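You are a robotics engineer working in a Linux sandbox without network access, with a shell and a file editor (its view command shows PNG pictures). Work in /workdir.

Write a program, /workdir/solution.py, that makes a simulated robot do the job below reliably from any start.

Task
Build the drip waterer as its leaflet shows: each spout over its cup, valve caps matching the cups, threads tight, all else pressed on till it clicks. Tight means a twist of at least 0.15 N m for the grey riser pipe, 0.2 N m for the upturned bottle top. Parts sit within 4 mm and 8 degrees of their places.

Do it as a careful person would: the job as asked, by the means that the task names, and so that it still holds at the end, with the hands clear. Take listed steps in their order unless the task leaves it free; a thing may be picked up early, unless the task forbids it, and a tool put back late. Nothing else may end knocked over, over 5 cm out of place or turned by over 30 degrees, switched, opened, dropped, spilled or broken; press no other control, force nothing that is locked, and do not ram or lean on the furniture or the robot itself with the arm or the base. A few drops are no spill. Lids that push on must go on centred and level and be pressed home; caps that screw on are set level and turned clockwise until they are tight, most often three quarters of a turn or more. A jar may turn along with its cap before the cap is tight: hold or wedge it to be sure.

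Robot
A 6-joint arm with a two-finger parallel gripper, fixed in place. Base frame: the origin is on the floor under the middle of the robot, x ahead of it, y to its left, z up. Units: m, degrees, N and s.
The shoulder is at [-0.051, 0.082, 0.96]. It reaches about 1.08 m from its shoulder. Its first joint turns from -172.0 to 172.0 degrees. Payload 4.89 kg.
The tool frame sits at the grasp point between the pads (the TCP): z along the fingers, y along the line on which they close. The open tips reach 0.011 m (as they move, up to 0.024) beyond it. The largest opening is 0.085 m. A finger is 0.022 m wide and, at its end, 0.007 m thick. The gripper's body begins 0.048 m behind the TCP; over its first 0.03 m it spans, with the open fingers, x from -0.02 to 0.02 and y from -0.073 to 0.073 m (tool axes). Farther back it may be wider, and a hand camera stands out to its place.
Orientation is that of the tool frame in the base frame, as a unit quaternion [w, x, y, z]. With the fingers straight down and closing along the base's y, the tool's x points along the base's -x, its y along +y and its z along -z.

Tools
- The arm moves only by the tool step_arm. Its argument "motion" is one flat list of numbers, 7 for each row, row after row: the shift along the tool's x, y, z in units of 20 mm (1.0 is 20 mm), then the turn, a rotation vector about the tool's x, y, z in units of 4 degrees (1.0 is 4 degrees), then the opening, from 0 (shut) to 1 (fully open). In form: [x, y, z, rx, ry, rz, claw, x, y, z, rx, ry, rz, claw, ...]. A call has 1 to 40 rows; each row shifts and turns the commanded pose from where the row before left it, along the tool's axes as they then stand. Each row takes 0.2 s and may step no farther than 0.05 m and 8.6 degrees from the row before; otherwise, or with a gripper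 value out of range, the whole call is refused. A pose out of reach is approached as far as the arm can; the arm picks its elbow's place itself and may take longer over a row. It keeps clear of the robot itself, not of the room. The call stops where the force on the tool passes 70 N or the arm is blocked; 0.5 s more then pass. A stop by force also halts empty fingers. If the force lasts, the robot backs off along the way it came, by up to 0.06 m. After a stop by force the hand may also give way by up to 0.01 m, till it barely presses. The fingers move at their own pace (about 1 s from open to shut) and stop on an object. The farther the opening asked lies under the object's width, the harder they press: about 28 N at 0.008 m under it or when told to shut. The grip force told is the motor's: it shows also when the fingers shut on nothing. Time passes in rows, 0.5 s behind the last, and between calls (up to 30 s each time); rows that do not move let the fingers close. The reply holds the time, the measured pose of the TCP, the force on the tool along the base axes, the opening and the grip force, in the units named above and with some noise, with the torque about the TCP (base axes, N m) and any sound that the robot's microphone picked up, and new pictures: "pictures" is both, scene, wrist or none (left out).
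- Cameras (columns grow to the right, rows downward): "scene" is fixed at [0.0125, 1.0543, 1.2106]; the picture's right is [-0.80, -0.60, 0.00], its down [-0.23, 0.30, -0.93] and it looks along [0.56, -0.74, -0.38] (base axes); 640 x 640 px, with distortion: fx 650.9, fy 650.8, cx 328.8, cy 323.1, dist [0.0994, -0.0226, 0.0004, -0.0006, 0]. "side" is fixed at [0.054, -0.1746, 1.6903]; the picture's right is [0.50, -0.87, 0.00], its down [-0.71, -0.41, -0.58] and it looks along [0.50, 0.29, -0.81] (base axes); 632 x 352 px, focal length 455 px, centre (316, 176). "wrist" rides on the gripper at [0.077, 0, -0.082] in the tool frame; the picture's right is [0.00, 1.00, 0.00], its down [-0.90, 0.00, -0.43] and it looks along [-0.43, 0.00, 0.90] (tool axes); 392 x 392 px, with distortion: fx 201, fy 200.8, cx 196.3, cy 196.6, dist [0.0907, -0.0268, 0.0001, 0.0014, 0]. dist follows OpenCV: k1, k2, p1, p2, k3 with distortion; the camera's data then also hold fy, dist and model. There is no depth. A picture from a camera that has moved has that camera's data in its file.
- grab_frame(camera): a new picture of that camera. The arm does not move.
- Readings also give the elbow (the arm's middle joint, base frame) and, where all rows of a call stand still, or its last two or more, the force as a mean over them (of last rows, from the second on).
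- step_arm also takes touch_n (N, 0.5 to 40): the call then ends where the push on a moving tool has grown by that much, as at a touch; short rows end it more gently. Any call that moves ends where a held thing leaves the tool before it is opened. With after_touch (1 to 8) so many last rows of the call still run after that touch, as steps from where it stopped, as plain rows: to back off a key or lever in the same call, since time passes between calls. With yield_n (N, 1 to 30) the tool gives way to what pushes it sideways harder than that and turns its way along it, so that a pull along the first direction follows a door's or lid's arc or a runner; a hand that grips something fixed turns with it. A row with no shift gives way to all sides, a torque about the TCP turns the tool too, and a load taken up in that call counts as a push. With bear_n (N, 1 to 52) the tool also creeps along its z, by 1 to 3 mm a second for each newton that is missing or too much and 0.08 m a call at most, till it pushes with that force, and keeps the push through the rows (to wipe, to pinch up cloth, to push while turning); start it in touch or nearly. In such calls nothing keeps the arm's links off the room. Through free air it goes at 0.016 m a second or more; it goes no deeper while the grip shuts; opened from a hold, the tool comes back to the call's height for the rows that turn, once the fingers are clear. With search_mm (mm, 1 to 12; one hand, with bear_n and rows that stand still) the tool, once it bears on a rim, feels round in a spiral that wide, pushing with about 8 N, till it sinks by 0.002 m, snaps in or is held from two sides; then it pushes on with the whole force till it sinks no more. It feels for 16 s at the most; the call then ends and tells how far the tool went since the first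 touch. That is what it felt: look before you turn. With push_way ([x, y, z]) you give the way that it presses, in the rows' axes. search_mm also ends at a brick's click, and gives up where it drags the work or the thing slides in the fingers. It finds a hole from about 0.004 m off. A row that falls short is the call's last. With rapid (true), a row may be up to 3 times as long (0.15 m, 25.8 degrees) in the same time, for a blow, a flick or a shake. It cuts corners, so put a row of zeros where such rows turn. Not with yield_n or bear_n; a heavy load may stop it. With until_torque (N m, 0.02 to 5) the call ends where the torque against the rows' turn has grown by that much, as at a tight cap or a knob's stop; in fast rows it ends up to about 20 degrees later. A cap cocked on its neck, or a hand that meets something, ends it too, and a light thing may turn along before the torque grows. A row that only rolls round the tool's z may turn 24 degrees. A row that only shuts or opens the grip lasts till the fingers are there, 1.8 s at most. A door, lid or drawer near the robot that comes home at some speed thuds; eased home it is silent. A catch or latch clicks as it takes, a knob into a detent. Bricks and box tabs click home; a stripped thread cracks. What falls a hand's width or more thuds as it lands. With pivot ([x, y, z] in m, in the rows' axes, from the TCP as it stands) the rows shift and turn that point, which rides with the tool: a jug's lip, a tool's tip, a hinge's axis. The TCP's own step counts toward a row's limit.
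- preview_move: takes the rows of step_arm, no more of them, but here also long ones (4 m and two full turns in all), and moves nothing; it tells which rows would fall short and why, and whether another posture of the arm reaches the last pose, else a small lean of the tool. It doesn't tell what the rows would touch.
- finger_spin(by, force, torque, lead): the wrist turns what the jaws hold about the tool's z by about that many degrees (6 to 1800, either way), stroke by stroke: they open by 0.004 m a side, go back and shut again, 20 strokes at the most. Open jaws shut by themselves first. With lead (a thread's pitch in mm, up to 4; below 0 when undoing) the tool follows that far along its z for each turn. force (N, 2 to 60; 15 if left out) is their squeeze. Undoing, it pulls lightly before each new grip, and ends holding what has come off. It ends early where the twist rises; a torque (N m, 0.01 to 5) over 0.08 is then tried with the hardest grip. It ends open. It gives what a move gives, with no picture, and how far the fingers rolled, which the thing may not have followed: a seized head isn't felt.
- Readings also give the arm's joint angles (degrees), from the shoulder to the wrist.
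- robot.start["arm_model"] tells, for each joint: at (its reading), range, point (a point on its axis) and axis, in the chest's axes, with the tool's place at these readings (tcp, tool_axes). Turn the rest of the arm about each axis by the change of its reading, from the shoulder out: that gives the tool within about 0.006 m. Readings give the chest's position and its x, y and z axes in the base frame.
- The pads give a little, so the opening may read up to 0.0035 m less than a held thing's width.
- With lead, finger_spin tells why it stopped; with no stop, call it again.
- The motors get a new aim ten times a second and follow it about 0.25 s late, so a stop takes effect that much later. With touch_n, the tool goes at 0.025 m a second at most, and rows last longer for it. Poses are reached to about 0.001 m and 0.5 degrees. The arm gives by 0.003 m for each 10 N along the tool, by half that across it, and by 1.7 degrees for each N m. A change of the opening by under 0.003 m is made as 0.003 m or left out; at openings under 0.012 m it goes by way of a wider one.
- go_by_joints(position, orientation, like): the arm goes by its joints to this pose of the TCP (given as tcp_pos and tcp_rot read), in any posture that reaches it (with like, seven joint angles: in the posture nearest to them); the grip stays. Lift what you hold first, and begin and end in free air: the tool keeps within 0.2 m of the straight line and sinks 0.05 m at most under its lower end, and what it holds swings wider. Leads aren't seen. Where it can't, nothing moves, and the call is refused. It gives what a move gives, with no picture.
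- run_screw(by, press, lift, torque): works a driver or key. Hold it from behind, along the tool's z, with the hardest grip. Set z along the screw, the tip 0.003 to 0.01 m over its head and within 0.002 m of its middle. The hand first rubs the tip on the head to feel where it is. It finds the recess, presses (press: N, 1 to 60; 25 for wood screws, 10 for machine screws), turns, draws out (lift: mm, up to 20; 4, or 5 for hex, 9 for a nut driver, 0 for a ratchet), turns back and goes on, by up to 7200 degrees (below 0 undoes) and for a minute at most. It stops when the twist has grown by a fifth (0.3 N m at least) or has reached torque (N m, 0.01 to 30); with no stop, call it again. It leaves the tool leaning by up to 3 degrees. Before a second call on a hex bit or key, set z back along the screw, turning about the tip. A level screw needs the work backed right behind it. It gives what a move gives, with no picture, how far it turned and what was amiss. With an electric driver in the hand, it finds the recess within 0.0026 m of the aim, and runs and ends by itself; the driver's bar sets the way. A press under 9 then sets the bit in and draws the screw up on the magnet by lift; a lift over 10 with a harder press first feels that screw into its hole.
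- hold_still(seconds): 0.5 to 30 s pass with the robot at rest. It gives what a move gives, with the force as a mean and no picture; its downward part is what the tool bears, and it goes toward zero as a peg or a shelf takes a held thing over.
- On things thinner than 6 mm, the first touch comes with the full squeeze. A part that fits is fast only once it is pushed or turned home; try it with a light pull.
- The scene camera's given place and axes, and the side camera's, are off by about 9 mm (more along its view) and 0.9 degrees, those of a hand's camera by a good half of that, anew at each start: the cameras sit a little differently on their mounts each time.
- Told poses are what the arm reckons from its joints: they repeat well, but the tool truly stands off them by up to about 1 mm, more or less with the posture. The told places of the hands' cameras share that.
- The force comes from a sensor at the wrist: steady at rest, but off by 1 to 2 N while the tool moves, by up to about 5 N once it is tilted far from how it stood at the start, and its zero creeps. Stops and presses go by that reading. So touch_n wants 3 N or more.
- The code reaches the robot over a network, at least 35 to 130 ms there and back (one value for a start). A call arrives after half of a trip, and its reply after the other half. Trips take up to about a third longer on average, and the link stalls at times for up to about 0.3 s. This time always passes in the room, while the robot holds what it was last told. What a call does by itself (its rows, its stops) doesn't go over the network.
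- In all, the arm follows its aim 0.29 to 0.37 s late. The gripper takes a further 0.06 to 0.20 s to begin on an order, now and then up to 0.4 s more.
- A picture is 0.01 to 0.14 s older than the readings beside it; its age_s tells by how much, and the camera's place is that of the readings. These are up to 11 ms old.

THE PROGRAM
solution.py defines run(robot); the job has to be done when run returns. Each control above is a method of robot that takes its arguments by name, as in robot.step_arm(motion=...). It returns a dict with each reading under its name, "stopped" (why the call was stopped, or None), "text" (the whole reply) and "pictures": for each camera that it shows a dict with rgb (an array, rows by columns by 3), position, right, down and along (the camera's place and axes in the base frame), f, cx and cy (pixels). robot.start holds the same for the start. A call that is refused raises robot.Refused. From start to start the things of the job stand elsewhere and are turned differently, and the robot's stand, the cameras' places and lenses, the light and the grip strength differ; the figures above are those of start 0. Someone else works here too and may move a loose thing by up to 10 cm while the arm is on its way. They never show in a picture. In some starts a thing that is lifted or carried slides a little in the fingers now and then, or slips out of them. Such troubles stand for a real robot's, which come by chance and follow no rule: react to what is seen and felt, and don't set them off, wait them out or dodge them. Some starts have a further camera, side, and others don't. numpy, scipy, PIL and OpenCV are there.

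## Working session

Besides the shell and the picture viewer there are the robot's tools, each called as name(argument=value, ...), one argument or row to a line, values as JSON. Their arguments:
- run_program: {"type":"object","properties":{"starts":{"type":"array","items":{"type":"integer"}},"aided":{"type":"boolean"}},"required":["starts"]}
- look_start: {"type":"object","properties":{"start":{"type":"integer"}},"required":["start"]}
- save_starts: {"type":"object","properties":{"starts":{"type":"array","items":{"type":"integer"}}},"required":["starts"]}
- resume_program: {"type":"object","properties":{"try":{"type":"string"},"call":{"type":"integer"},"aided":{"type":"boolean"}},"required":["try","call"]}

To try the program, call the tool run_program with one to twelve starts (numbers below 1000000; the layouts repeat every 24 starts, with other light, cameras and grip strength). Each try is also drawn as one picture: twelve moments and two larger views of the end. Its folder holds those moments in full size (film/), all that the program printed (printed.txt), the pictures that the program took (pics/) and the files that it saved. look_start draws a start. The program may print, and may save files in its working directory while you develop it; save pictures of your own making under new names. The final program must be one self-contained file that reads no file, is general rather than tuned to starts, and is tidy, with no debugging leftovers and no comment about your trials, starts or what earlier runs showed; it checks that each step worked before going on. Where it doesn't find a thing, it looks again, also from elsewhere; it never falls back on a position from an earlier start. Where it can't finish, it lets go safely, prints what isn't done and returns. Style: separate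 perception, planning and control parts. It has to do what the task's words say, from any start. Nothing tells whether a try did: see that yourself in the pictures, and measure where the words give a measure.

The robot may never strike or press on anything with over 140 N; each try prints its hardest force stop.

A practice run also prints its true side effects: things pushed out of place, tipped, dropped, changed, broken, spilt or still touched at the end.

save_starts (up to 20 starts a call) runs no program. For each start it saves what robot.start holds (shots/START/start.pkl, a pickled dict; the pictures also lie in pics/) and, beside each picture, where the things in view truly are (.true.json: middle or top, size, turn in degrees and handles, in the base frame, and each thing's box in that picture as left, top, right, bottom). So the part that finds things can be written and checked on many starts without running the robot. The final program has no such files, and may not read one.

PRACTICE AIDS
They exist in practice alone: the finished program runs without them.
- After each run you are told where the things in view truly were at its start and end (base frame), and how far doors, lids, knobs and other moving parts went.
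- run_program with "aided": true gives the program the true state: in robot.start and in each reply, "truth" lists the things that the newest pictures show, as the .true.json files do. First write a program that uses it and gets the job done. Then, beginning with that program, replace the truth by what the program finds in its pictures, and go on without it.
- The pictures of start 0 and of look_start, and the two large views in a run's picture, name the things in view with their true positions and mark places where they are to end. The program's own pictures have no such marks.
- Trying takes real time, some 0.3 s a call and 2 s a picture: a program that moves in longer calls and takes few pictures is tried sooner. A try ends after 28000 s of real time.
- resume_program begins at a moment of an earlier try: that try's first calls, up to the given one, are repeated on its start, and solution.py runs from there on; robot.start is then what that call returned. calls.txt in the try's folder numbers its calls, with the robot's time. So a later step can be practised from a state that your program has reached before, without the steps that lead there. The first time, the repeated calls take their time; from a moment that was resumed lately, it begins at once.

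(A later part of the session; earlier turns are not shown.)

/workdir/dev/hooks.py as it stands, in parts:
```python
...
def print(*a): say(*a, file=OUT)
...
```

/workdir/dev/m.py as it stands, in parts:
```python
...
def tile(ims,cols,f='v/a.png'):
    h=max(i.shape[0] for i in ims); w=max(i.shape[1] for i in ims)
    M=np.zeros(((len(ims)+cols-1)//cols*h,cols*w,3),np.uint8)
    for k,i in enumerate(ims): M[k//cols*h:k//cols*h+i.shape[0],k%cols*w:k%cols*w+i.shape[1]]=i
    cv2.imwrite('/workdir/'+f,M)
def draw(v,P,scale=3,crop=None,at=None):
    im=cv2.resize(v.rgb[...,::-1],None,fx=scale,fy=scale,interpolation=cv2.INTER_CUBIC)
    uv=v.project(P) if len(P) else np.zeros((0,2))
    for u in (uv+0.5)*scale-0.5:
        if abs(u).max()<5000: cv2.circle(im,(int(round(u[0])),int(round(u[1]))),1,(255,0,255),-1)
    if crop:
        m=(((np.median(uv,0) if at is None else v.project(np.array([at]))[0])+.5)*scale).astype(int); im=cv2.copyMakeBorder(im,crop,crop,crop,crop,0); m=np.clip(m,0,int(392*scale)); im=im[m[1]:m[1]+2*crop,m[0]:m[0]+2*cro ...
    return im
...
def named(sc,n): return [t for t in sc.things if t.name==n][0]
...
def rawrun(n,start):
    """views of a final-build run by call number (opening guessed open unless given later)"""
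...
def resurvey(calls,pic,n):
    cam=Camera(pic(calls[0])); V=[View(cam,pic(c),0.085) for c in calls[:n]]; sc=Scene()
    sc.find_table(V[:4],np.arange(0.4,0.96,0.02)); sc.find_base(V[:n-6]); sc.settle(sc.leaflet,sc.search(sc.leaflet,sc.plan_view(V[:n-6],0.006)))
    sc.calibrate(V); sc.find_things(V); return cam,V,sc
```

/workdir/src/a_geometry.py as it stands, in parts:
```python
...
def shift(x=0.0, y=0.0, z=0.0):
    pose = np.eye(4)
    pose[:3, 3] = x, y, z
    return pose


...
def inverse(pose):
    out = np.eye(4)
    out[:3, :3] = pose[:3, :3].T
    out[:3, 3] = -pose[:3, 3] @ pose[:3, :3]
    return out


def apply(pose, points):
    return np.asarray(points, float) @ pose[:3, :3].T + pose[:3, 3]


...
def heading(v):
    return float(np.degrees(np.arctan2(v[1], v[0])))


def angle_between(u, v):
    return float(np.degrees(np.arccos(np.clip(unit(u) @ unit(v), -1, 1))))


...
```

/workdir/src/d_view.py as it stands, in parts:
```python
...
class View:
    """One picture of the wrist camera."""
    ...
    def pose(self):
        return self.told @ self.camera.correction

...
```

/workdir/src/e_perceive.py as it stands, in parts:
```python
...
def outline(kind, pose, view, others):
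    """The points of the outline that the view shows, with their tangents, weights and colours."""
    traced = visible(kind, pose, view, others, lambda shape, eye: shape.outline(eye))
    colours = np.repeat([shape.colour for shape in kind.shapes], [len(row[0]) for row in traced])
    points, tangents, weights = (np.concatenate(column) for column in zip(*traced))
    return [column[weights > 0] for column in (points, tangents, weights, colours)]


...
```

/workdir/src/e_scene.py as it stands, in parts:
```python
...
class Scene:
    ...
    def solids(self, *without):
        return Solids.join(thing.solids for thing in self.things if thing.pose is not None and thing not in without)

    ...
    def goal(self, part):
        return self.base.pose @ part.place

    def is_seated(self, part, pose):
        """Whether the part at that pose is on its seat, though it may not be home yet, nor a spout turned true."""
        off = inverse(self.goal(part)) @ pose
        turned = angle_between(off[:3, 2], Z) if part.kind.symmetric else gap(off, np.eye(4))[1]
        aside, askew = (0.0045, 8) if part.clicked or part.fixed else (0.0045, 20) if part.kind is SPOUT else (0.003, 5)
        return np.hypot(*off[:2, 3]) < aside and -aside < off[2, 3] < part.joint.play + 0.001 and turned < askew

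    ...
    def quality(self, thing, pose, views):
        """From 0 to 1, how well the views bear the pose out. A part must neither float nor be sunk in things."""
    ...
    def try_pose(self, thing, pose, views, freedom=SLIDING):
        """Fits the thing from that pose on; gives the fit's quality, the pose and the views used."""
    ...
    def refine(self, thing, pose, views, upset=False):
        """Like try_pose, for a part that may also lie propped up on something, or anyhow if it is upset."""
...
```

```bash
cd /workdir && cat src/e_scene.py
```

```text
def turned_to_handle(kind, pose, views, others):
    """The cup's pose, turned to where its handle stands out from its body."""
    body, handle = Solids.join(shape.solids for shape in kind.shapes[:-1]).grown(0.001).moved(pose), kind.shapes[-1]
    poses = [pose @ turn(Z, yaw) for yaw in range(0, 360, 4)]
    points = np.concatenate([apply(turned, handle.points) for turned in poses])
    total, count = np.zeros((2, len(points)))
    for view in views:
        pixels = view.project(points)
        seen = view.camera.inside(pixels) & ~body.hide(points + 0.1 * unit(points - view.eye), view.eye)
        seen &= ~Solids.join([others, view.hand]).hide(points, view.eye)
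        total += seen * view.likeness(handle.colour, pixels)
        count += seen
    share = total.reshape(len(poses), -1).sum(axis=1) / (count.reshape(len(poses), -1).sum(axis=1) + 4)
    return poses[np.argmax(share - 0.4 * (np.roll(share, 3) + np.roll(share, -3)))]


def hole_down(kind, pose, views, others):
    """The cap's pose, turned over if its dark hole shows at the wrong end."""
    def darkness(end):
        total, count = 0.02, 0.1
        spots = apply(end, Lathe.spin(np.repeat([[0.0012, 0], [0.0078, 0]], 8, axis=0), np.arange(16) * np.pi / 4))
        for view in views:
            facing, pixels = -end[:3, 2] @ unit(view.eye - end[:3, 3]), view.project(spots)
            hidden = Solids.join([others, view.hand]).hide(spots + 0.003 * unit(view.eye - spots), view.eye)
            if facing > 0.2 and view.camera.inside(pixels).all() and not hidden.any():
                middle, ring = np.median(sample(view.image, pixels).mean(axis=1).reshape(2, 8), axis=1)
                total, count = total + facing * (1 - middle / (ring + 1)), count + facing
        return total / count

    DEBUG("ends", round(darkness(pose), 2), round(darkness(pose @ shift(z=kind.top) @ FLIP), 2))
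    return max(pose, pose @ shift(z=kind.top) @ FLIP, key=darkness)


def bend_shows(pose, view, redness, reach):
    """Up to 1, how much of the rim of the spout's tube has copper within it and none without, at that reach."""
    tube, angles = SPOUT.shapes[1], np.arange(16)[:, None] * np.pi / 8
    beads = apply(pose, tube.points)
    rays, distances = unit(beads - view.eye), np.linalg.norm(beads - view.eye, axis=1)
    up = unit(np.cross(rays, view.tool[:3, 1]))
    out = (up[:, None] * np.cos(angles) + np.cross(rays, up)[:, None] * np.sin(angles)).reshape(-1, 3)
    rim = np.repeat(beads, len(angles), axis=0) + tube.radius * out
    free = (unit(rim - view.eye) @ rays.T < np.cos(0.96 * tube.radius / distances)).all(axis=1)
    pixels = view.project(rim[free])
    step = reach * unit(view.project(rim[free] + 1e-4 * out[free]) - pixels)
    seen = view.camera.inside(pixels) & ~view.hand.hide(rim[free], view.eye)
    drops = sample(redness, pixels - step) - sample(redness, pixels + step)
    return np.clip(drops / 0.1, -0.3, 1)[seen].sum() / (seen.sum() + 15)


def faces_camera(hold):
    """Whether a spout that is held so has its bend close before the camera."""
    return hold[0, 0] > 0.7 and hold[2, 2] < -0.8


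def slid_spout(pose, view):
    """The pose of a held spout if its bend shows that it has moved in the fingers, else None."""
    tool = inverse(pose) @ view.tool
    across, closing, out = tool[:3, :3].T
    pivot, usual = shift(z=tool[2, 3] - 0.019), np.array([0.007, 0.002, 7, 4])
    red, green, random = view.image[..., 0], view.image[..., 1], np.random.default_rng(0)

    def moved(slide, aside, nod, spin):
        return pose @ pivot @ shift(*slide * out + aside * across) @ turn(closing, nod) @ turn(Z, spin) @ inverse(pivot)

    guesses = random.normal([0.7, 0, 0, 0], [1, 0.3, 1.3, 1], (400, 4))
    for spread in np.geomspace(0.4, 0.03, 16):
        reach = 1 + 10 * spread
        redness = cv2.GaussianBlur(np.clip((red - green) / (red + green + 10), 0, 0.2), (0, 0), 0.6 * reach)
        scores = [bend_shows(moved(*guess * usual), view, redness, reach) - 0.01 * np.abs(guess).sum()
                  for guess in guesses]
        best = guesses[np.argsort(scores)[::-1][:10]]
        guesses = np.r_[best, random.normal(np.repeat(best, 6, axis=0), spread)]
    found = moved(*best[0] * usual)
    DEBUG("in hand", (best[0] * usual * [1000, 1000, 1, 1]).round(1), round(max(scores), 2), round(apart(SPOUT, pose, found) * 1000, 1))
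    return found if max(scores) > 0.3 and apart(SPOUT, pose, found) > 0.0055 else None


class Scene:
    """What is known of the table and of the things on it."""

    def __init__(self):
        self.base, self.rack = Thing("base", BASE), Thing("spout rack", RACK)
        self.block, self.leaflet = Thing("block", BLOCK), Thing("leaflet", LEAFLET)
        self.parts = [Thing(*step) for step in leaflet_steps()]
        cups, spouts, riser = self.parts[:4], self.parts[8:12], self.parts[-4:]
        for below, above in zip(cups, spouts):
            above.after = below
        for below, above in zip(riser, riser[1:]):
            above.after = above.beneath = below
        self.things = [self.base, self.leaflet, self.rack, self.block, *self.parts]
        self.level, self.low, self.high = 0.0, None, None

    @property
    def room(self):
        """The table, and the wall behind it with its window sill."""
        (x0, y0), (x1, y1), z = self.low, self.high, self.level
        return Solids.join([cuboid((x0, x1), (y0, y1), (z - 0.1, z)), cuboid((x1, x1 + 0.1), (-2, 2), (0, z + 0.2)),
                            cuboid((x1 + 0.02, x1 + 0.1), (-2, 2), (0, 2)),
                            cuboid((x1 - SILL_DEPTH, x1 + 0.1), (-2, 2), z + SILL_HEIGHTS)])

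    @property
    def sill_gap(self):
        """How far the riser's place is in front of the window sill."""
        return self.high[0] - SILL_DEPTH - apply(self.base.pose, [STUD_X, VALVE_ROW, 0])[0]

    def solids(self, *without):
        return Solids.join(thing.solids for thing in self.things if thing.pose is not None and thing not in without)

    def surroundings(self, thing, pose):
        """The other things, were this one at that pose: the base would have its fixed parts with it."""
        borne = [part for part in self.parts if part.fixed and thing is self.base]
        return Solids.join([self.solids(thing, *borne), *(part.kind.solids.moved(pose @ part.place) for part in borne)])

    def goal(self, part):
        return self.base.pose @ part.place

    def is_seated(self, part, pose):
        """Whether the part at that pose is on its seat, though it may not be home yet, nor a spout turned true."""
        off = inverse(self.goal(part)) @ pose
        turned = angle_between(off[:3, 2], Z) if part.kind.symmetric else gap(off, np.eye(4))[1]
        aside, askew = (0.0045, 8) if part.clicked or part.fixed else (0.0045, 20) if part.kind is SPOUT else (0.003, 5)
        return np.hypot(*off[:2, 3]) < aside and -aside < off[2, 3] < part.joint.play + 0.001 and turned < askew

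    def find_table(self, views, levels):
        """Takes the level at which the views agree best about the table, and the table's extent there."""
        plan = PlanView(views, (-0.1, -1.0), (1.3, 1.3), 0.01)

        def blur(z):
            share = plan.share("table", z)[sum(row[1].astype(int) for row in plan.sightings(z)) > 1]
            return (share @ (1 - share) + 1) / (share.sum() + 1)

        self.level = min(levels, key=blur)
        mask = cv2.morphologyEx(np.uint8(plan.share("table", self.level) > 0.5), cv2.MORPH_OPEN, np.ones((3, 3)))
        count, labels, stats, _ = cv2.connectedComponentsWithStats(cv2.dilate(mask, np.ones((1, 11))))
        if count > 1:
            cells = plan.grid[mask * labels == 1 + stats[1:, cv2.CC_STAT_AREA].argmax()][:, :2]
            self.low, self.high = cells.min(axis=0) - 0.005, cells.max(axis=0) + 0.005
        return count > 1

    def plan_view(self, views, cell, around=SHOULDER, reach=9.0):
        """A plan view of the whole table, or of that reach round a point."""
        centre = np.clip(around[:2], self.low, self.high)
        return PlanView(views, np.maximum(centre - reach, self.low), np.minimum(centre + reach, self.high), cell)

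    def views_of(self, thing, pose, views, count=5):
        """The nearest views that show the thing at that pose."""
        centre, others = apply(pose, thing.kind.centre[None]), self.solids(thing)

        def shows(view):
            return (view.camera.inside(view.project(centre))[0]
                    and not Solids.join([others, view.hand]).hide(centre + 0.02 * unit(view.eye - centre), view.eye)[0])

        return sorted(filter(shows, views), key=lambda view: np.linalg.norm(view.eye - centre))[:count]

    def roominess(self, thing, pose):
        """From 0 to 1, how free of other things the part would be, but for what may slide on or into them."""
        if thing.name.endswith("cap"):
            core = CAP_WALL
        elif thing.kind is SPOUT:
            core = SPOUT.shapes[1].points
        elif thing.joint is not None and pose[2, 2] <= 0.9:
            core = thing.kind.spheres[:, :3]
        else:
            return 1.0
        return (self.solids(thing).distance(apply(pose, core)) > 0).mean() ** 2

    def quality(self, thing, pose, views):
        """From 0 to 1, how well the views bear the pose out. A part must neither float nor be sunk in things."""
        kind = thing.kind
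        edges, colours, amount = agreement(kind, pose, views, self.surroundings(thing, pose))
        quality = edges * np.sqrt(colours) * amount / (amount + 5)
        if thing.joint is None:
            return quality
        height = bottom(kind.spheres, pose) - self.level
        gaps = self.solids(thing, self.leaflet).distance(apply(pose, kind.spheres[:, :3])) - kind.spheres[:, 3]
        is_borne = height > (-0.004 if kind.symmetric else -0.008) and min(height, *gaps) < 0.008
        return quality * (1 if is_borne else 0.6) * self.roominess(thing, pose)

    def try_pose(self, thing, pose, views, freedom=SLIDING):
        """Fits the thing from that pose on; gives the fit's quality, the pose and the views used."""
        kind, others = thing.kind, self.surroundings(thing, pose)
        if not views:
            return 0.0, pose, views
        if kind is SPOUT:
            yaws = (0, -8, 8, -16, 16) if freedom is not FREE and pose[2, 2] > 0.9 else [0]
            poses = [fit(kind, pose @ turn(Z, yaw), views, others, freedom, (4, 3, 2, 1.5)) for yaw in yaws]
            return max(((self.quality(thing, pose, views), pose, views) for pose in poses), key=first)
        reaches = (10, 8, 6, 4) if freedom is FREE or thing.joint is None else (6, 4)
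        pose = fit(kind, fit(kind, pose, views, others, freedom, reaches, by_colour=True), views, others, freedom)
        if thing.name.endswith("cup"):
            pose = fit(kind, turned_to_handle(kind, pose, views, others), views, others, freedom, (2, 1.5))
        return self.quality(thing, pose, views), pose, views

    def rests_near(self, part, pose):
        """The poses near that one in which the part would rest, each with the freedom that is left to it.

        A cap or the strainer gets all of its attitudes, for its stubby head looks much alike in them.
        """
        kind = part.kind
        head = kind.grips[0][0] * Z if kind is STRAINER else kind.centre
        for rest, _, _ in kind.rests[:2] if kind is not SPOUT else [(UPRIGHT, [], 0), kind.rests[0]]:
            up = pose[:3, :3] @ apply(turn(Z, heading(pose[2, :3]) - heading(rest[2, :3])), rest[2, :3])
            options = [turn(unit(np.cross(up, Z)), angle_between(up, Z)) @ pose] * (angle_between(up, Z) < 20)
            if part.name.endswith("cap") or kind is STRAINER:
                options = [turn(Z, yaw) @ rest for yaw in range(0, 360 if kind is STRAINER else 180, 30)]
            for option in options if rest[2, 3] else options[:1]:
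                option = shift(*apply(pose, head) - apply(option, head)) @ option
                drop = option[2, 3] - self.level - rest[2, 3]
                yield (raised(option, -drop), SLIDING) if abs(drop) < 0.004 else (option, LEVEL)

    def fit_freely(self, part, pose, views):
        """Like try_pose in any attitude. A slim spout is easily missed, so a doubtful fit is shaken and done anew."""
        row, random = self.try_pose(part, pose, views, FREE), np.random.default_rng(0)
        for _ in range(30):
            if part.kind is not SPOUT or not 0.15 < row[0] < 0.6:
                break
            centre = shift(*apply(row[1], part.kind.centre))
            shaken = centre @ twist(random.normal(0, np.repeat([0.003, 0.1], 3))) @ inverse(centre) @ row[1]
            row = max(row, self.try_pose(part, shaken, views, FREE), key=first)
        return row

    def refine(self, thing, pose, views, upset=False):
        """Like try_pose, for a part that may also lie propped up on something, or anyhow if it is upset."""
        kind = thing.kind
        if kind is SPOUT and pose[2, 2] > 0.9 and gap(pose, goal := self.goal(thing))[0] < 0.01:
            seat = goal @ turn(Z, heading((inverse(goal) @ pose)[:3, 0]))
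            row = max((self.try_pose(thing, seat @ lean, views) for lean in (UPRIGHT, LOOSE_SPOUT)), key=first)
            free = self.try_pose(thing, row[1], views, FREE)
            row = free if free[0] > row[0] + 0.06 else row
            if row[0] > kind.sure:
                return row
        if thing.joint is None or not (upset or kind in (BOTTLE, PIPE, STRAINER)):
            return self.try_pose(thing, pose, views)
        free = self.fit_freely(thing, pose, views)
        starts = [start for near in [pose, free[1]][:1 + (apart(kind, pose, free[1]) > 0.003)]
                  for start in self.rests_near(thing, near)]
        row = max((self.try_pose(thing, start, views, freedom) for start, freedom in starts), key=first,
                  default=(0.0, pose, views))
        free = max(free, self.try_pose(thing, row[1], views, FREE), key=first)
        margin = 0.1 if free[1][2, 2] > 0.7 else 0.04
        stands = free[1][2, 2] > 0.99 and abs(free[1][2, 3] - self.level) < 0.004
        if free[0] > row[0] + margin and (not starts or not stands and apart(kind, row[1], free[1]) > 0.003):
            row = free
        if thing.name.endswith("cap"):
            return row[0], hole_down(kind, row[1], views, self.solids(thing)), views
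        return row

    def search(self, thing, plan, empty=(), tries=6, upset=False):
        """The best fit among the places where the colours suit the thing, but for those known to be empty."""
        taken, upset = Solids.join([self.solids(thing), *empty]), upset and thing.joint is not None
        best = 0.0, None, []
        for method in (plan.candidates, plan.tumbled)[:1 + upset]:
            found = [(score * self.roominess(thing, pose), pose)
                     for score, pose in method(thing.kind, self.level, taken, 3 * tries)]
            found.sort(key=first, reverse=True)
            for score, pose in found[:tries]:
                if best[0] > thing.kind.sure + 0.1 and score < 0.75 * found[0][0]:
                    break
                best = max(best, self.refine(thing, pose, self.views_of(thing, pose, plan.views), upset), key=first)
        return best

    def is_perched(self, part):
        """Whether it is a round part that lies on another thing, from where it could roll away."""
        return (part.kind in (BOTTLE, PIPE) and part.pose is not None and abs(part.pose[2, 2]) < 0.5
                and part.centre[2] > self.level + part.kind.rests[1][0][2, 3] + 0.005)

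    def is_on_rack(self, part):
        return part.kind is SPOUT and not part.fixed and part.pose is not None and self.rack.pose is not None \
            and any(apart(SPOUT, part.pose, along(peg[:3, 3], Z) @ turn(Z, heading(part.pose[:3, 0]))) < 0.008
                    for peg in pegs_of(self.rack.pose))

    def settle(self, thing, row, least=0.25):
        """Takes a fit that is good enough as the thing's pose; the base and the rack take their parts along."""
        quality, pose = row[:2]
        if quality <= least:
            return False
        if thing is self.rack and thing.pose is not None:
            pose = min(pose, pose @ RACK_TURNED, key=lambda option: gap(option, thing.pose)[1])
        for part in self.parts:
            if thing is self.base and part.fixed or thing is self.rack and self.is_on_rack(part):
                part.pose = pose @ inverse(thing.pose) @ part.pose
        thing.quality, thing.pose = quality, pose
        return True

    def find_base(self, views):
        self.find_table(views, self.level + np.arange(-0.06, 0.061, 0.01))
        _, pose, near = self.search(self.base, self.plan_view(views, 0.006), tries=2)
        if pose is None:
            return False
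        pose = fit(BASE, pose, near, Solids(), LEVEL, (10, 8, 6, 4, 3, 2, 1.5), calibrate=True)
        self.level = pose[2, 3]
        return self.settle(self.base, (self.quality(self.base, pose, near), pose))

    def calibrate(self, views):
        """Fits the base and the camera's mount together; the base also gives the table's true level.

        A doubtful fit is done anew from other guesses of the mount. Tells whether the fit is good enough to work by.
        """
        base, camera, random = self.base, views[0].camera, np.random.default_rng(0)
        near, reaches = self.views_of(base, base.pose, views, 12), (12, 10, 8, 8, 6, 6, 5, 5, 4, 3, 2, 1.5, 1.5)
        best = 0.0, base.pose, camera.correction
        for _ in range(12):
            pose = fit(BASE, best[1], near, self.solids(base), LEVEL, reaches, calibrate=True)
            best = max(best, (self.quality(base, pose, near), pose, camera.correction), key=first)
            if best[0] > 0.7:
                break
            camera.correction = best[2] @ shift(*random.normal(0, 0.006, 3))
        camera.correction = best[2]
        return self.settle(base, best, 0.55) and self.find_table(views, [base.pose[2, 3]])

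    def find_things(self, views):
        """Finds the large things first, since they hide the small ones, and the block anew behind the bottle."""
        coarse, fine = self.plan_view(views, 0.006), self.plan_view(views, 0.003)
        loose = sorted((part for part in self.parts if part.kind is not SPOUT), key=lambda part: -part.kind.radius)
        for thing in (self.leaflet, self.rack, self.block, *loose):
            found = self.settle(thing, self.search(thing, coarse if thing.kind.radius > 0.05 else fine))
            if found and thing is self.rack:
                self.find_spouts(views)
        if self.block.pose is not None:
            starts = [self.block.pose @ turn(Z, yaw) for yaw in (0, -10, 10, -20, 20)]
            near = self.views_of(self.block, self.block.pose, views)
            self.settle(self.block, max((self.try_pose(self.block, pose, near) for pose in starts), key=first))
        DEBUG("survey", [(t.name, round(t.quality, 2), ERR(t, t.pose)) for t in self.things])

    def find_spouts(self, views):
        """The spouts stand on the pegs of the rack, which looks much the same from either side without them."""
        spouts = [part for part in self.parts if part.kind is SPOUT]
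        racks = [self.rack.pose, self.rack.pose @ RACK_TURNED]
        for thing in (self.rack, *spouts):
            thing.pose = None
        rows = [[self.try_pose(spouts[0], peg, self.views_of(spouts[0], peg, views)) for peg in pegs_of(rack)]
                for rack in racks]
        side = np.argmax([sum(row[0] for row in pegs) for pegs in rows])
        self.rack.pose = racks[side]
        for spout, row in zip(spouts, rows[side]):
            self.settle(spout, row, 0.15)

    def checked(self, thing, view):
        """The thing's pose with the small correction that one view can give, or None if the view shows it gone.

        The base is held to more: its fittings are so much alike that it fits fairly even where it is not.
        """
        others, is_base = self.solids(thing), thing.kind is BASE
        if agreement(thing.kind, thing.pose, [view], others)[2] < 15:
            return thing.pose
        freedom = SLIDING if is_base or thing.pose[2, 2] < 0.9 else SLIDING[:2]
        pose = fit(thing.kind, thing.pose, [view], others, freedom, (4, 3, 2, 1.5))
        before, after = self.quality(thing, thing.pose, [view]), self.quality(thing, pose, [view])
        moved = np.linalg.norm(apply(pose, thing.kind.centre) - thing.centre)
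        DEBUG("checked", round(before, 2), round(after, 2), round(moved * 1000, 1))
        gain, least, leeway = (0, BASE.sure, 0) if is_base else (0.1, 0.25, 0.003)
        if moved < 0.0015 and after > max(before + gain, least):
            return pose
        return thing.pose if before > max(after - 0.15, least - 0.05) or (after > least and moved < leeway) else None
```

```bash
cd /workdir && cat src/e_perceive.py
```

```text
class Thing:
    """A part or a piece of furniture, with its pose and how well the pictures bore that out.

    beneath: the part that it goes on. after: the part that has to be in before it.
    clicked: it was heard to click home, or screwed tight. fixed: it is in its place for good.
    failures: how often its handling went wrong. in_vain: how often it did since the part was last in the hand.
    missed: the tool's poses at which the fingers failed to take it.
    """

    def __init__(self, name, kind, place=None, joint=None):
        self.name, self.kind, self.place, self.joint = name, kind, place, joint
        self.pose, self.quality, self.beneath, self.after = None, 0.0, None, None
        self.clicked = self.fixed = False
        self.failures, self.in_vain, self.missed = 0, 0, []

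    def trade_with(self, twin):
        """Swaps what is known of two like parts; each keeps its name and its place in the waterer."""
        for field in ("pose", "quality", "failures", "in_vain", "missed"):
            vars(self)[field], vars(twin)[field] = vars(twin)[field], vars(self)[field]

    @property
    def upset(self):
        """Whether it may have fallen over."""
        return self.failures > 0

    @property
    def solids(self):
        return self.kind.solids.moved(self.pose)

    @property
    def centre(self):
        return apply(self.pose, self.kind.centre)


def visible(kind, pose, view, others, trace):
    """For each shape, what trace(shape, eye) gives, kept where the view shows it, in the model's frame."""
    back = inverse(pose)
    eye = apply(back, view.eye)
    screen = Solids.join([others, view.hand]).moved(back)
    found = []
    for shape in kind.shapes:
        columns = trace(shape, eye)
        keep = view.camera.inside(view.project(apply(pose, columns[0])))
        rest = Solids.join([screen, *(s.solids for s in kind.shapes if s is not shape)])
        keep[keep] = ~rest.hide(columns[0][keep] + 0.003 * unit(eye - columns[0][keep]), eye)
        found.append([column[keep] for column in columns])
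    return found


def outline(kind, pose, view, others):
    """The points of the outline that the view shows, with their tangents, weights and colours."""
    traced = visible(kind, pose, view, others, lambda shape, eye: shape.outline(eye))
    colours = np.repeat([shape.colour for shape in kind.shapes], [len(row[0]) for row in traced])
    points, tangents, weights = (np.concatenate(column) for column in zip(*traced))
    return [column[weights > 0] for column in (points, tangents, weights, colours)]


def skin(kind, pose, view, others):
    traced = visible(kind, pose, view, others, lambda shape, eye: [shape.skin(eye)])
    return [(shape.colour, points) for shape, (points,) in zip(kind.shapes, traced) if len(points)]


SLIDING = np.eye(6)[[0, 1, 5]]
LEVEL = np.eye(6)[[0, 1, 2, 5]]
FREE = np.eye(6)


def fit(kind, pose, views, others, freedom, reaches=(3, 2, 1.5), calibrate=False, by_colour=False):
    """Moves the model, by the twists in freedom about its centre, till its outline lies on the pictures' edges.

    With calibrate the correction of the camera's mount is fitted along with it, helped by the open fingertips.
    With by_colour the borders of the model's colours stand in for the edges: less exact, but found from afar.
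    """
    camera, count = views[0].camera, len(freedom) + 6 * calibrate
    stiffness = np.r_[np.abs(freedom) @ [1e4, 1e4, 1e4, 10, 10, 10], [1e4, 1e4, 1e4, 1e3, 1e3, 1e3] * calibrate]

    def changed(x):
        centre = shift(*apply(pose, kind.centre))
        moved = centre @ twist(x[:len(freedom)] @ freedom) @ inverse(centre) @ pose
        return moved, camera.correction @ twist(x[len(freedom):]) if calibrate else camera.correction

    def misses(x):
        moved, correction = changed(x)
        frames = [inverse(view.told @ correction) @ (view.tool if points is tips else moved)
                  for view, points, *_ in found]
        return np.concatenate([((camera.pixels(apply(frame, points)) - edge) * normal).sum(axis=1)
                               for frame, (_, points, edge, normal, _) in zip(frames, found)])

    traced, traced_at, (tips, tip_runs) = None, pose, fingertip_edges()
    for reach in reaches:
        if traced is None or gap(pose, traced_at)[0] > 0.004 or gap(pose, traced_at)[1] > 3:
            traced, traced_at = [(view, *outline(kind, pose, view, others)) for view in views], pose
        found = []
        for view, points, tangents, weights, colours in traced:
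            if len(points):
                placed = apply(pose, points), tangents @ pose[:3, :3].T, reach
                edge, normal, _, strength = view.borders(*placed, colours) if by_colour else view.edges(*placed)
                found.append((view, points, edge, normal, weights * strength))
            if calibrate and reach <= 4:
                edge, normal, _, strength = view.edges(apply(view.tool, tips), tip_runs @ view.tool[:3, :3].T, reach)
                found.append((view, tips, edge, normal, 0.5 * strength))
        if not found:
            break
        miss, x = misses(np.zeros(count)), np.zeros(count)
        slopes = np.stack([(misses(step) - miss) / 1e-5 for step in np.eye(count) * 1e-5], axis=1)
        trust = np.concatenate([row[-1] for row in found]) * (np.abs(slopes).max(axis=1) < 1e5)
        for scale in reach * np.array([1, 0.6, 0.4, 0.25, 0.2, 0.2]):
            weight = trust / (1 + ((miss + slopes @ x) / scale) ** 2)
            x = -np.linalg.solve(slopes.T @ (slopes * weight[:, None]) + np.diag(stiffness), slopes.T @ (weight * miss))
        pose, camera.correction = changed(x)
    return pose


def agreement(kind, pose, views, others):
    """The share of the outline that lies on edges, the share of the skin in its colour, and how much shows."""
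    edge_sum = edge_count = colour_sum = colour_count = 0.0
    for view in views:
        points, tangents, weights, _ = outline(kind, pose, view, others)
        if len(points):
            _, _, offset, strength = view.edges(apply(pose, points), tangents @ pose[:3, :3].T, 3)
            edge_sum += weights @ (np.minimum(2 * strength, 1) * np.exp(-(offset / 1.2) ** 2))
            edge_count += weights.sum()
        for colour, points in skin(kind, pose, view, others):
            colour_sum += view.likeness(colour, view.project(apply(pose, points))).sum()
            colour_count += len(points)
    return edge_sum / (edge_count + 1e-9), colour_sum / (colour_count + 1e-9), edge_count


def apart(kind, pose, other):
    """How far two poses of a part differ at its ends."""
    ends = np.r_[[(0, 0, 0), kind.top * Z], kind.spheres[:, :3] * ([0, 0, 1] if kind.symmetric else 1)]
    return np.linalg.norm(apply(pose, ends) - apply(other, ends), axis=1).max()


class PlanView:
    """Maps of where a colour lies at a given height, fused from several views."""

    def __init__(self, views, low, high, cell):
        self.views, self.cell, self.sighted, self.shares = views, cell, {}, {}
        axes = (np.arange(a, b, cell) for a, b in zip(low, high))
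        self.grid = np.stack(np.meshgrid(*axes, [0.0], indexing="ij"), axis=-1)[:, :, 0]

    def sightings(self, z):
        """For each view the cells that it shows, their pixels and their weights."""
        if z not in self.sighted:
            points, rows = self.grid + z * Z, []
            for view in self.views:
                pixels = view.project(points).astype(np.float32)
                seen = view.camera.inside(pixels) & (sample(view.camera.past_hand(view.opening_mm), pixels) > 0.99)
                if seen.any():
                    distance = np.linalg.norm(view.eye - points[seen], axis=1)
                    rows.append((view, seen, pixels[seen], (view.eye[2] - z) ** 2 / distance ** 4))
            self.sighted = {z: rows}
        return self.sighted[z]

    def share(self, colour, z):
        if (colour, z) not in self.shares:
            total, weights = np.zeros((2, *self.grid.shape[:2]), np.float32)
            for view, seen, pixels, weight in self.sightings(z):
                total[seen] += weight * view.likeness(colour, pixels)
                weights[seen] += weight
            self.shares[colour, z] = total / (weights + 1e-6)
        return self.shares[colour, z]

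    def slim_share(self, colour, z, width):
        """The same without the patches that are too broad for a thing of that width."""
        if (colour, z, width) not in self.shares:
            square = np.ones([int((1.3 * width + 0.015) / self.cell) | 1] * 2)
            self.shares[colour, z, width] = cv2.morphologyEx(self.share(colour, z), cv2.MORPH_TOPHAT, square)
        return self.shares[colour, z, width]

    def matches(self, kind, pose, layers, level):
        """A map of how well the model, so turned and on a face at that level, fits the colours."""
        reach = np.ceil((kind.radius + 0.015) / self.cell)
        steps = np.arange(-reach, reach + 1) * self.cell
        window = np.stack(np.meshgrid(steps, steps, [0.0], indexing="ij"), axis=-1).reshape(-1, 3)
        score = 1.0
        for colour, height in layers:
            distance = kind.colours[colour].moved(pose).distance(window + height * Z).reshape(len(steps), -1)
            inside, around = distance < 0.001, (distance > 0.006) & (distance < 0.015)
            kernel = inside / inside.sum() - 0.8 * around / around.sum()
            slim = self.slim_share(colour, level + height, kind.width)
            response = cv2.filter2D(slim, -1, kernel, borderType=cv2.BORDER_CONSTANT)
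            score = score * np.maximum(response, 0) ** (1 / len(layers))
        return score

    def candidates(self, kind, level, taken, count):
        """The scores and the resting poses that fit the colours best, the best first."""
        found = []
        for rest, layers, yaw_step in (row for row in kind.rests if row[1]):
            poses = [turn(Z, yaw) @ rest for yaw in np.arange(0, 360, yaw_step)]
            scores = np.array([self.matches(kind, pose, layers, level) for pose in poses])
            best = scores.max(axis=0)
            cells = best > 0.08
            best[cells] *= taken.distance(self.grid[cells] + (level + layers[0][1]) * Z) > 0
            peaks = (best == cv2.dilate(best, np.ones((9, 9)))) & (best > 0.08)
            for i, j in np.argwhere(peaks)[np.argsort(-best[peaks])[:count]]:
                k = scores[:, i, j].argmax()
                for pose in [poses[k], poses[k - len(poses) // 2]][:len(poses)]:
                    found.append((best[i, j], shift(*self.grid[i, j] + level * Z) @ pose))
        return sorted(found, key=lambda row: -row[0])

    def volumes(self, kind, level, taken):
        """For each colour of the model, how surely it fills the cells over the table that are not taken."""
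        layers = []
        for z in level + np.arange(0, 0.13, self.cell):
            shares = np.array([cv2.morphologyEx(self.slim_share(colour, z, kind.width), cv2.MORPH_CLOSE, None) ** 2
                               for colour in kind.colours])
            shares *= np.clip(sum(row[1] * np.float32(0.5) for row in self.sightings(z)) - 0.25, 0, 1)
            cells = shares.max(axis=0) > 0.1
            near = taken.only(np.abs(taken.poses[:, 2, 3] - z) < taken.halves.max(axis=1) + 0.005)
            shares[:, cells] *= near.distance(self.grid[cells] + z * Z) > 0.002
            layers.append(shares)
            self.shares.clear()
        return np.stack(layers, axis=-1)

    def tumbled(self, kind, level, taken, count):
        """The same for any attitude and height: the best of many random guesses, each improved step by step."""
        volumes, origin = self.volumes(kind, level, taken), self.grid[0, 0] + level * Z
        clouds = [shape.solids.spheres()[:, :3] - kind.centre for shape in kind.shapes]
        clouds = [cloud[::len(cloud) // 16 + 1] for cloud in clouds]
        points, sizes = np.concatenate(clouds), [len(cloud) for cloud in clouds]
        colours = np.repeat([list(kind.colours).index(shape.colour) for shape in kind.shapes], sizes)
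        weights = np.repeat([np.ptp(cloud, axis=0).max() + 0.01 for cloud in clouds] / np.array(sizes), sizes)
        random = np.random.default_rng(0)

        def scores(turns, centres):
            cells = np.rint((points @ turns.transpose(0, 2, 1) + centres[:, None] - origin) / self.cell).astype(int)
            within = np.clip(cells, 0, np.array(volumes.shape[1:]) - 1)
            values = volumes[(colours, *within.transpose(2, 0, 1))] * (cells == within).all(axis=2)
            return (values - (cells[..., 2] < 0)) @ weights / weights.sum()

        def jitter(number, spread):
            return Rotation.from_rotvec(random.normal(0, 1, (number, 3)) * spread).as_matrix()

        main, number = np.bincount(colours).argmax(), 30000
        odds = volumes[main].ravel().astype(float) ** 3 + 1e-12
        anchors = np.unravel_index(random.choice(len(odds), number, p=odds / odds.sum()), volumes.shape[1:])
        rests = np.array([rest[:3, :3] for rest, _, _ in kind.rests])
        yaws, tilts = jitter(number, 9 * Z), jitter(number, random.choice([0.1, 0.1, 2], (number, 1)))
        turns = yaws @ tilts @ random.choice(rests, number)
        arms = np.einsum("nij,nj->ni", turns, random.choice(points[colours == main], number))
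        centres = origin + np.transpose(anchors) * self.cell - arms
        best = np.argsort(-scores(turns, centres))[:1500]
        for spread in np.geomspace(1.5, 0.2, 20):
            turns, centres = np.repeat(turns[best], 24, axis=0), np.repeat(centres[best], 24, axis=0)
            spreads = spread * (np.arange(len(turns)) % 24 > 0)[:, None]
            turns = jitter(len(turns), 0.15 * spreads) @ turns
            centres += random.normal(0, 0.004, centres.shape) * spreads
            values = scores(turns, centres)
            best = values.reshape(-1, 24).argmax(axis=1) + np.arange(0, len(turns), 24)
            best = best[np.argsort(-values[best])[:int(0.88 * len(best))]]
        found = []
        for i in best:
            pose = np.eye(4)
            pose[:3] = np.c_[turns[i], centres[i] - turns[i] @ kind.centre]
            if len(found) < count and values[i] > 0.1 and all(apart(kind, pose, other) > 0.02 for _, other in found):
                found.append((values[i], pose))
        return found
```

```bash
cd /workdir && cat src/d_view.py; grep -n "def cup" -A32 src/b_models.py
```

```text
# ======================================================================================
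# Perception
# ======================================================================================

TABLE_RGB = np.array([0.665, 0.75, 0.833])

# Hue, saturation and brightness (the table's is 0.83) as (low, high, softness), in light balanced on the table.
COLOURS = {
    "table": ((198, 220, 8), (0.16, 0.32, 0.04), (0.3, 9, 0.15)),
    "red": ((346, 367, 8), (0.38, 1, 0.15), (0.2, 9, 0.1)),
    "orange": ((18, 30, 6), (0.58, 1, 0.2), (0.68, 9, 0.2)),
    "yellow": ((43, 68, 4), (0.27, 1, 0.1), (0.25, 9, 0.1)),
    "green": ((115, 172, 15), (0.2, 1, 0.08), (0.33, 9, 0.12)),
    "blue": ((213, 232, 5), (0.46, 1, 0.14), (0.2, 9, 0.1)),
    "white": ((0, 360, 1), (0, 0.11, 0.05), (0.6, 9, 0.3)),
    "grey": ((0, 360, 1), (0, 0.12, 0.04), (0.35, 0.8, 0.15)),
    "steel": ((0, 360, 1), (0, 0.13, 0.04), (0, 9, 0.1)),
    "paper": ((0, 360, 1), (0, 0.12, 0.04), (0.2, 9, 0.15)),
    "black": ((0, 360, 1), (0, 0.5, 0.15), (0, 0.36, 0.22)),
    "slate": ((0, 360, 1), (0, 0.15, 0.06), (0.2, 0.52, 0.12)),
    "plant": ((0, 360, 1), (0, 1, 0.1), (0, 0.38, 0.18)),
    "tray": ((28, 38, 4), (0.27, 0.55, 0.1), (0.7, 9, 0.2)),
    "wood": ((12, 27, 4), (0.25, 0.7, 0.1), (0.3, 9, 0.15)),
    "brass": ((35, 55, 8), (0.25, 1, 0.15), (0.2, 9, 0.1)),
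    "copper": ((14, 28, 6), (0.3, 1, 0.15), (0.3, 9, 0.1)),
}
# The colours that get overexposed. A channel that is clipped is given the benefit of the doubt.
PALE = {"table": TABLE_RGB, "white": np.ones(3)}


def told_pose(picture):
    u, _, vt = np.linalg.svd(np.array([picture["right"], picture["down"], picture["along"]], float).T)
    pose = shift(*picture["position"])
    pose[:3, :3] = u @ vt
    return pose


def sample(image, pixels, interpolation=cv2.INTER_LINEAR):
    """The image's values at a grid or a list of pixels."""
    count = pixels.size // 2
    grid = np.resize(pixels.astype(np.float32), (count // 256 + 1, 256, 2))
    values = cv2.remap(image, grid, None, interpolation, borderMode=cv2.BORDER_REPLICATE)
    return values.reshape(-1, *image.shape[2:])[:count].reshape(pixels.shape[:-1] + image.shape[2:])


class Camera:
    """The wrist camera: its lens, and what is learnt about its mount and its colours."""

    def __init__(self, picture):
        self.matrix = np.array([[picture["f"], 0, picture["cx"]], [0, picture.get("fy", picture["f"]), picture["cy"]],
                                [0, 0, 1]], float)
        self.distortion = np.array(picture.get("dist", np.zeros(5)), float)
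        self.size = np.array(picture["rgb"].shape[1::-1])
        self.correction = np.eye(4)
        self.table_tints = []

    def pixels(self, points):
        """Where points of the camera's frame show; those far outside the view go far outside the picture."""
        depth = np.maximum(points[..., 2], 1e-4)
        x, y = points[..., 0] / depth, points[..., 1] / depth
        r2 = np.minimum(x * x + y * y, 2.5)
        k1, k2, p1, p2, k3 = self.distortion
        gain = 1 + r2 * (k1 + r2 * (k2 + r2 * k3))
        u, v = x * gain + 2 * p1 * x * y + p2 * (r2 + 2 * x * x), y * gain + p1 * (r2 + 2 * y * y) + 2 * p2 * x * y
        pixels = np.stack([u, v], axis=-1) * self.matrix.diagonal()[:2] + self.matrix[:2, 2]
        return np.where((r2 < 2.5)[..., None], pixels, -1000.0)

    def inside(self, pixels, border=4):
        return ((pixels > border) & (pixels < self.size - 1 - border)).all(axis=-1)

    @functools.lru_cache(maxsize=None)
    def past_hand(self, opening_mm):
        """A mask of the pixels that surely look past the gripper."""
        grid = np.stack(np.meshgrid(*(np.linspace(0, n - 1, n // 4) for n in self.size)), axis=-1)
        rays = cv2.undistortPoints(grid.reshape(-1, 1, 2), self.matrix, self.distortion).reshape(-1, 2)
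        far = apply(CAMERA_MOUNT, 0.2 * np.c_[rays, np.ones(len(rays))])
        hidden = hand_solids(opening_mm).grown(0.005).hide(far, CAMERA_MOUNT[:3, 3])
        return cv2.resize((~hidden).reshape(grid.shape[:2]).astype(np.float32), tuple(self.size))


class View:
    """One picture of the wrist camera."""

    def __init__(self, camera, picture, opening):
        self.camera, self.told, self.opening_mm = camera, told_pose(picture), round(opening * 1000)
        self.tool = self.told @ inverse(CAMERA_MOUNT)
        self.hand = hand_solids(self.opening_mm).grown(0.0012).moved(self.tool)
        self.rgb = picture["rgb"]
        small = cv2.resize(self.rgb, None, fx=0.25, fy=0.25, interpolation=cv2.INTER_AREA).astype(np.float32) + 1
        self.light, self.tints = small[..., 1], np.log(small / small[..., 1:2])
        self.note_table_tint()

    def table_pixels(self, tint):
        return (np.linalg.norm(self.tints - tint, axis=2) < 0.05) & (self.light > 60)

    def note_table_tint(self):
        """The table is the bluest of the large faces."""
        blueness = np.where(self.light > 60, self.tints[..., 2] - self.tints[..., 0], -1)
        table = np.abs(blueness - np.percentile(blueness, 92)) < 0.02
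        for _ in range(3):
            table = self.table_pixels(np.median(self.tints[table], axis=0)) if table.any() else table
        if table.mean() > 0.15 or not self.camera.table_tints:
            self.camera.table_tints.append(np.median(self.tints[table], axis=0))

    def gains(self):
        """A coarse map of the gains that give the table its known colour, in light and in shade."""
        tint = np.median(self.camera.table_tints, axis=0)
        table = cv2.erode(self.table_pixels(tint).astype(np.float32), np.ones((3, 3)))
        light = (np.sum(table * self.light) + 50 * 180) / (table.sum() + 50)
        for spread in (16, 5):
            lit, share = (cv2.GaussianBlur(image, (0, 0), spread) for image in (table * self.light, table))
            light = (lit + 0.04 * light) / (share + 0.04)
        return (TABLE_RGB / np.exp(tint) / light[..., None]).astype(np.float32)

    def image(self):
        return cv2.GaussianBlur(self.rgb.astype(np.float32), (0, 0), 0.6)

    def slender(self):
        """From 0 to 1, how much each pixel stands out from its surroundings, as a thin bar does."""
        around = cv2.medianBlur(np.ascontiguousarray(self.rgb), 27).astype(np.float32)
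        contrast = np.linalg.norm(self.rgb - around, axis=2) / (around.mean(axis=2) + 20)
        return np.clip(cv2.GaussianBlur(contrast, (0, 0), 1.5) / 0.18 - 0.4, 0, 1)

    @property
    def pose(self):
        return self.told @ self.camera.correction

    @property
    def eye(self):
        return self.pose[:3, 3]

    def project(self, points):
        return self.camera.pixels(apply(inverse(self.pose), points))

    def likeness(self, colour, pixels):
        """From 0 to 1, how well the picture shows that colour at these pixels."""
        raw = sample(self.image, pixels)
        rgb = raw * sample(self.gains, pixels / 4 - 0.5)
        if colour in PALE:
            clipped, typical = np.clip((raw - 246) / 6, 0, 1), PALE[colour]
            clipped *= 1 - clipped[..., :1] * (colour == "table")
            rgb += clipped * ((rgb / typical).max(axis=-1, keepdims=True) * typical - rgb)
        hsv = cv2.cvtColor(rgb.reshape(1, -1, 3), cv2.COLOR_RGB2HSV).reshape(rgb.shape)
        ranges = np.array(COLOURS[colour], np.float32)
        off = hsv - ranges[:, :2].mean(axis=1)
        off[..., 0] = wrap(off[..., 0])
        alike = np.clip(1 - (np.abs(off) - (ranges[:, 1] - ranges[:, 0]) / 2) / ranges[:, 2], 0, 1).prod(axis=-1)
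        return alike * sample(self.slender, pixels) if colour == "copper" else alike

    def across(self, points, tangents):
        """The pixels of outline points, the outline's run there and its outward normal."""
        pixels = self.project(points)
        run = unit(self.project(points + 1e-4 * tangents) - pixels)
        return pixels, run, run[:, ::-1] * [-1, 1]

    def borders(self, points, tangents, reach, colours):
        """Like edges, for the places where each point's colour ends."""
        pixels, _, normal = self.across(points, tangents)
        steps = np.arange(-reach - 3, reach + 3.1)
        probes = pixels[:, None] + normal[:, None] * steps[:, None]
        profile = np.zeros(probes.shape[:2])
        for colour in set(colours):
            profile[colours == colour] = self.likeness(colour, probes[colours == colour])
        sums = np.cumsum(profile, axis=1)
        drops = (2 * sums[:, 3:-3] - sums[:, :-6] - sums[:, 6:]) / 3
        best = np.argmax(drops + 0.1 * (sums[:, 3:-3] - 0.5 * steps[3:-3]) - 0.02 * np.abs(steps[3:-3]), axis=1)
        offset = steps[best + 3] + 0.5
        return pixels + normal * offset[:, None], normal, offset, np.maximum(drops[np.arange(len(best)), best], 0)

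    def edges(self, points, tangents, reach):
        """The nearest strong edge across each outline point: its pixel, the normal, its distance and a weight."""
        pixels, run, normal = self.across(points, tangents)
        steps = np.arange(-reach - 1, reach + 1.01, 0.25)
        probes = pixels[:, None] + normal[:, None] * steps[:, None]
        profile = sum(sample(self.image, probes + k * run[:, None], cv2.INTER_CUBIC) for k in (-1, 0, 1)) / 3
        slope, steps = np.linalg.norm(profile[:, 4:] - profile[:, :-4], axis=2), steps[2:-2]
        peak = slope[:, 1:-1] * (slope[:, 1:-1] >= np.maximum(slope[:, 2:], slope[:, :-2]))
        best = np.argmax(peak * np.exp(-(steps[1:-1] / reach) ** 2), axis=1)
        rows = np.arange(len(points))
        before, at, after = (slope[rows, best + k] for k in range(3))
        offset = steps[best + 1] + np.clip((before - after) / (before - 2 * at + after - 1e-9) / 8, -0.25, 0.25)
        return pixels + normal * offset[:, None], normal, offset, np.clip((peak[rows, best] - 3) / 10, 0, 1)
83:def cup(colour):
84-    body = [(0.0200, 0), (0.0234, 0.012), (0.0266, 0.024), (0.0270, 0.036), (0.0258, 0.0525)]
85-    return Kind([Lathe(colour, body), Lathe("plant", [(0.021, 0.0526), (0.020, 0.066), (0.010, 0.074)], trust=0),
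86-                 Tube(colour, arc((0.028, 0.034), (0.014, 0.0125), np.linspace(-85, 85, 6)), 0.003)],
87-                [(UPRIGHT, [(colour, 0.02), ("plant", 0.062)], 360),
88-                 *((resting(90, 0.027) @ turn(Z, roll), [], 0) for roll in (58, -58, 140, -140))],
89-                [(0.033, 0.054, 0.009), (0.004, 0.050, 0.009)], symmetric=False, taper=0.009)
90-
91-
92-def cap(colour, radius, height):
93-    return Kind([Lathe(colour, [(radius, 0), (radius, height)])],
94-                [(UPRIGHT, [(colour, 0.012)], 360), (resting(90, radius), [], 0)],
95-                [(0.012, 2 * radius, 0.0085), *((level, 2 * radius, 0.004) for level in (0.012, 0.0065, 0.0145))],
96-                sure=0.55)
97-
98-
99-CAP_WALL = Lathe.spin(np.tile([[0.008, 0.004], [0.008, 0.016]], (8, 1)), np.arange(16) * np.pi / 8)
100-SPOUT = Kind([Lathe("black", [(0.0088, 0), (0.0088, 0.026)]),
101-              Tube("copper", [(0, 0, 0.026), *arc((0.030, 0.075), (0.030, 0.030), np.linspace(180, 0, 9))], 0.005),
102-              Lathe("black", [(0.004, 0.060), (0.0058, 0.066), (0.0058, 0.075)], (0.060, 0), trust=0.5)],
103-             [(resting(side, 0.008, X), [], 0) for side in (92, -92)],
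104-             [(0.037, 0.010, 0.006), (0.05, 0.010, 0.012), (0.068, 0.010, 0.018), (0.016, 0.0176, 0.005)],
105-             symmetric=False, sure=0.5)
106-LOOSE_SPOUT = shift(z=0.014) @ turn(Y, 4.5) @ shift(z=-0.012)  # how it leans on its stem till it is pushed home
107-PIPE = Kind([Lathe("grey", [(0.016, 0), (0.016, 0.030), (0.012, 0.030), (0.012, 0.0933), (0.014, 0.0933),
108-                            (0.014, 0.0974), (0.0106, 0.0974), (0.0106, PIPE_LENGTH)])],
109-            [(UPRIGHT, [("grey", 0.015), ("grey", 0.085)], 360), (resting(92.7, 0.0175), [("grey", 0.016)], 10)],
110-            [(height, 0.024, depth) for height in (0.074, 0.056) for depth in (0.013, 0.008, 0.004)])
111-STRAINER = Kind([Lathe("steel", [(0.005, 0), (0.005, 0.025)], trust=0.5),
112-                 Lathe("orange", [(0.0075, 0.025), (0.0083, 0.027), (0.0083, 0.0365), (0.0075, 0.0392),
113-                                  (0.006, 0.041)])],
114-                [(UPRIGHT, [("orange", 0.033)], 360), (resting(83, 0.005), [("orange", 0.008)], 15)],
115-                [(0.033, 0.0166, 0.0035)])
```

```bash
cd /workdir && cat > dev/w1.py <<'E'
exec(open('/workdir/dev/m.py').read())
calls,pic=rawrun(52,239)
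cam,V,sc=resurvey(calls,pic,sum(c<=62 for c in calls))
print('base',sc.base.pose[:3,3],heading(sc.base.pose[:3,0]),sc.base.quality)
W={c:View(cam,pic(c),0.07) for c in calls if 62<c<720}
print([c for c in calls if 60<c<100])
def base_at(cs,start):
    r=sc.try_pose(sc.base,start,[W[c] for c in cs]); return r
r=base_at([74,77,80] if 0 else [103,106,109],shift(-0.037,-0.002)@sc.base.pose)
print('base after',r[0],r[1][:3,3],heading(r[1][:3,0]))
sc.base.pose=r[1]
cup=named(sc,'red cup'); goal=sc.goal(cup)
ims=[]
for cs in ([103,106,109],[113,116,119],[215,218,221],[418,421,424],[630,633,636]):
    vs=[W[c] for c in cs]
    sc.base.pose=base_at(cs,sc.base.pose)[1]; goal=sc.goal(cup)
    for up in (False,True):
        q,p,_=sc.refine(cup,goal,vs,up); off=inverse(goal)@p
        print(cs,up,round(q,2),(off[:3,3]*1000).round(1),round(heading(off[:3,0]),1),round(angle_between(off[:3,2],Z),1),sc.is_seated(cup,p), 'goal q',round(sc.quality(cup,goal,vs),2))
        if not up:
            for v in vs: ims.append(draw(v,apply(p,outline(cup.kind,p,v,sc.solids(cup))[0]),4,150))
tile(ims[:9],3)
E
python dev/w1.py
```

```text
base [0.7231 0.1991 0.7204] -177.0479299459152 0.7763089198170792
[62, 71, 74, 77, 80, 83, 86, 89, 96]
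base after 0.6567861921113182 [0.6859 0.1965 0.7204] -177.96871027578973
[103, 106, 109] False 0.56 [-0.5 -0.1  0. ] -6.0 0.0 False goal q 0.52
[103, 106, 109] True 0.42 [-1.4 -6.2  5.7] -0.1 6.0 False goal q 0.52
[113, 116, 119] False 0.55 [-0.3 -0.2  0. ] -5.7 0.0 False goal q 0.52
[113, 116, 119] True 0.52 [-4.2 -6.9  2.3] -0.8 7.5 False goal q 0.52
[215, 218, 221] False 0.58 [0.5 1.2 0. ] -5.0 0.0 True goal q 0.47
[215, 218, 221] True 0.41 [-2.3 -0.2 10.5] -2.9 6.8 False goal q 0.47
[418, 421, 424] False 0.56 [0.8 0.7 0. ] -5.1 0.0 False goal q 0.44
[418, 421, 424] True 0.4 [-1.6 -2.8  8.9] -1.6 6.2 False goal q 0.44
[630, 633, 636] False 0.6 [-0.8 -0.1  0. ] -2.9 0.0 True goal q 0.53
[630, 633, 636] True 0.44 [-2.4 -2.7  8.8] 0.6 6.0 False goal q 0.53
```

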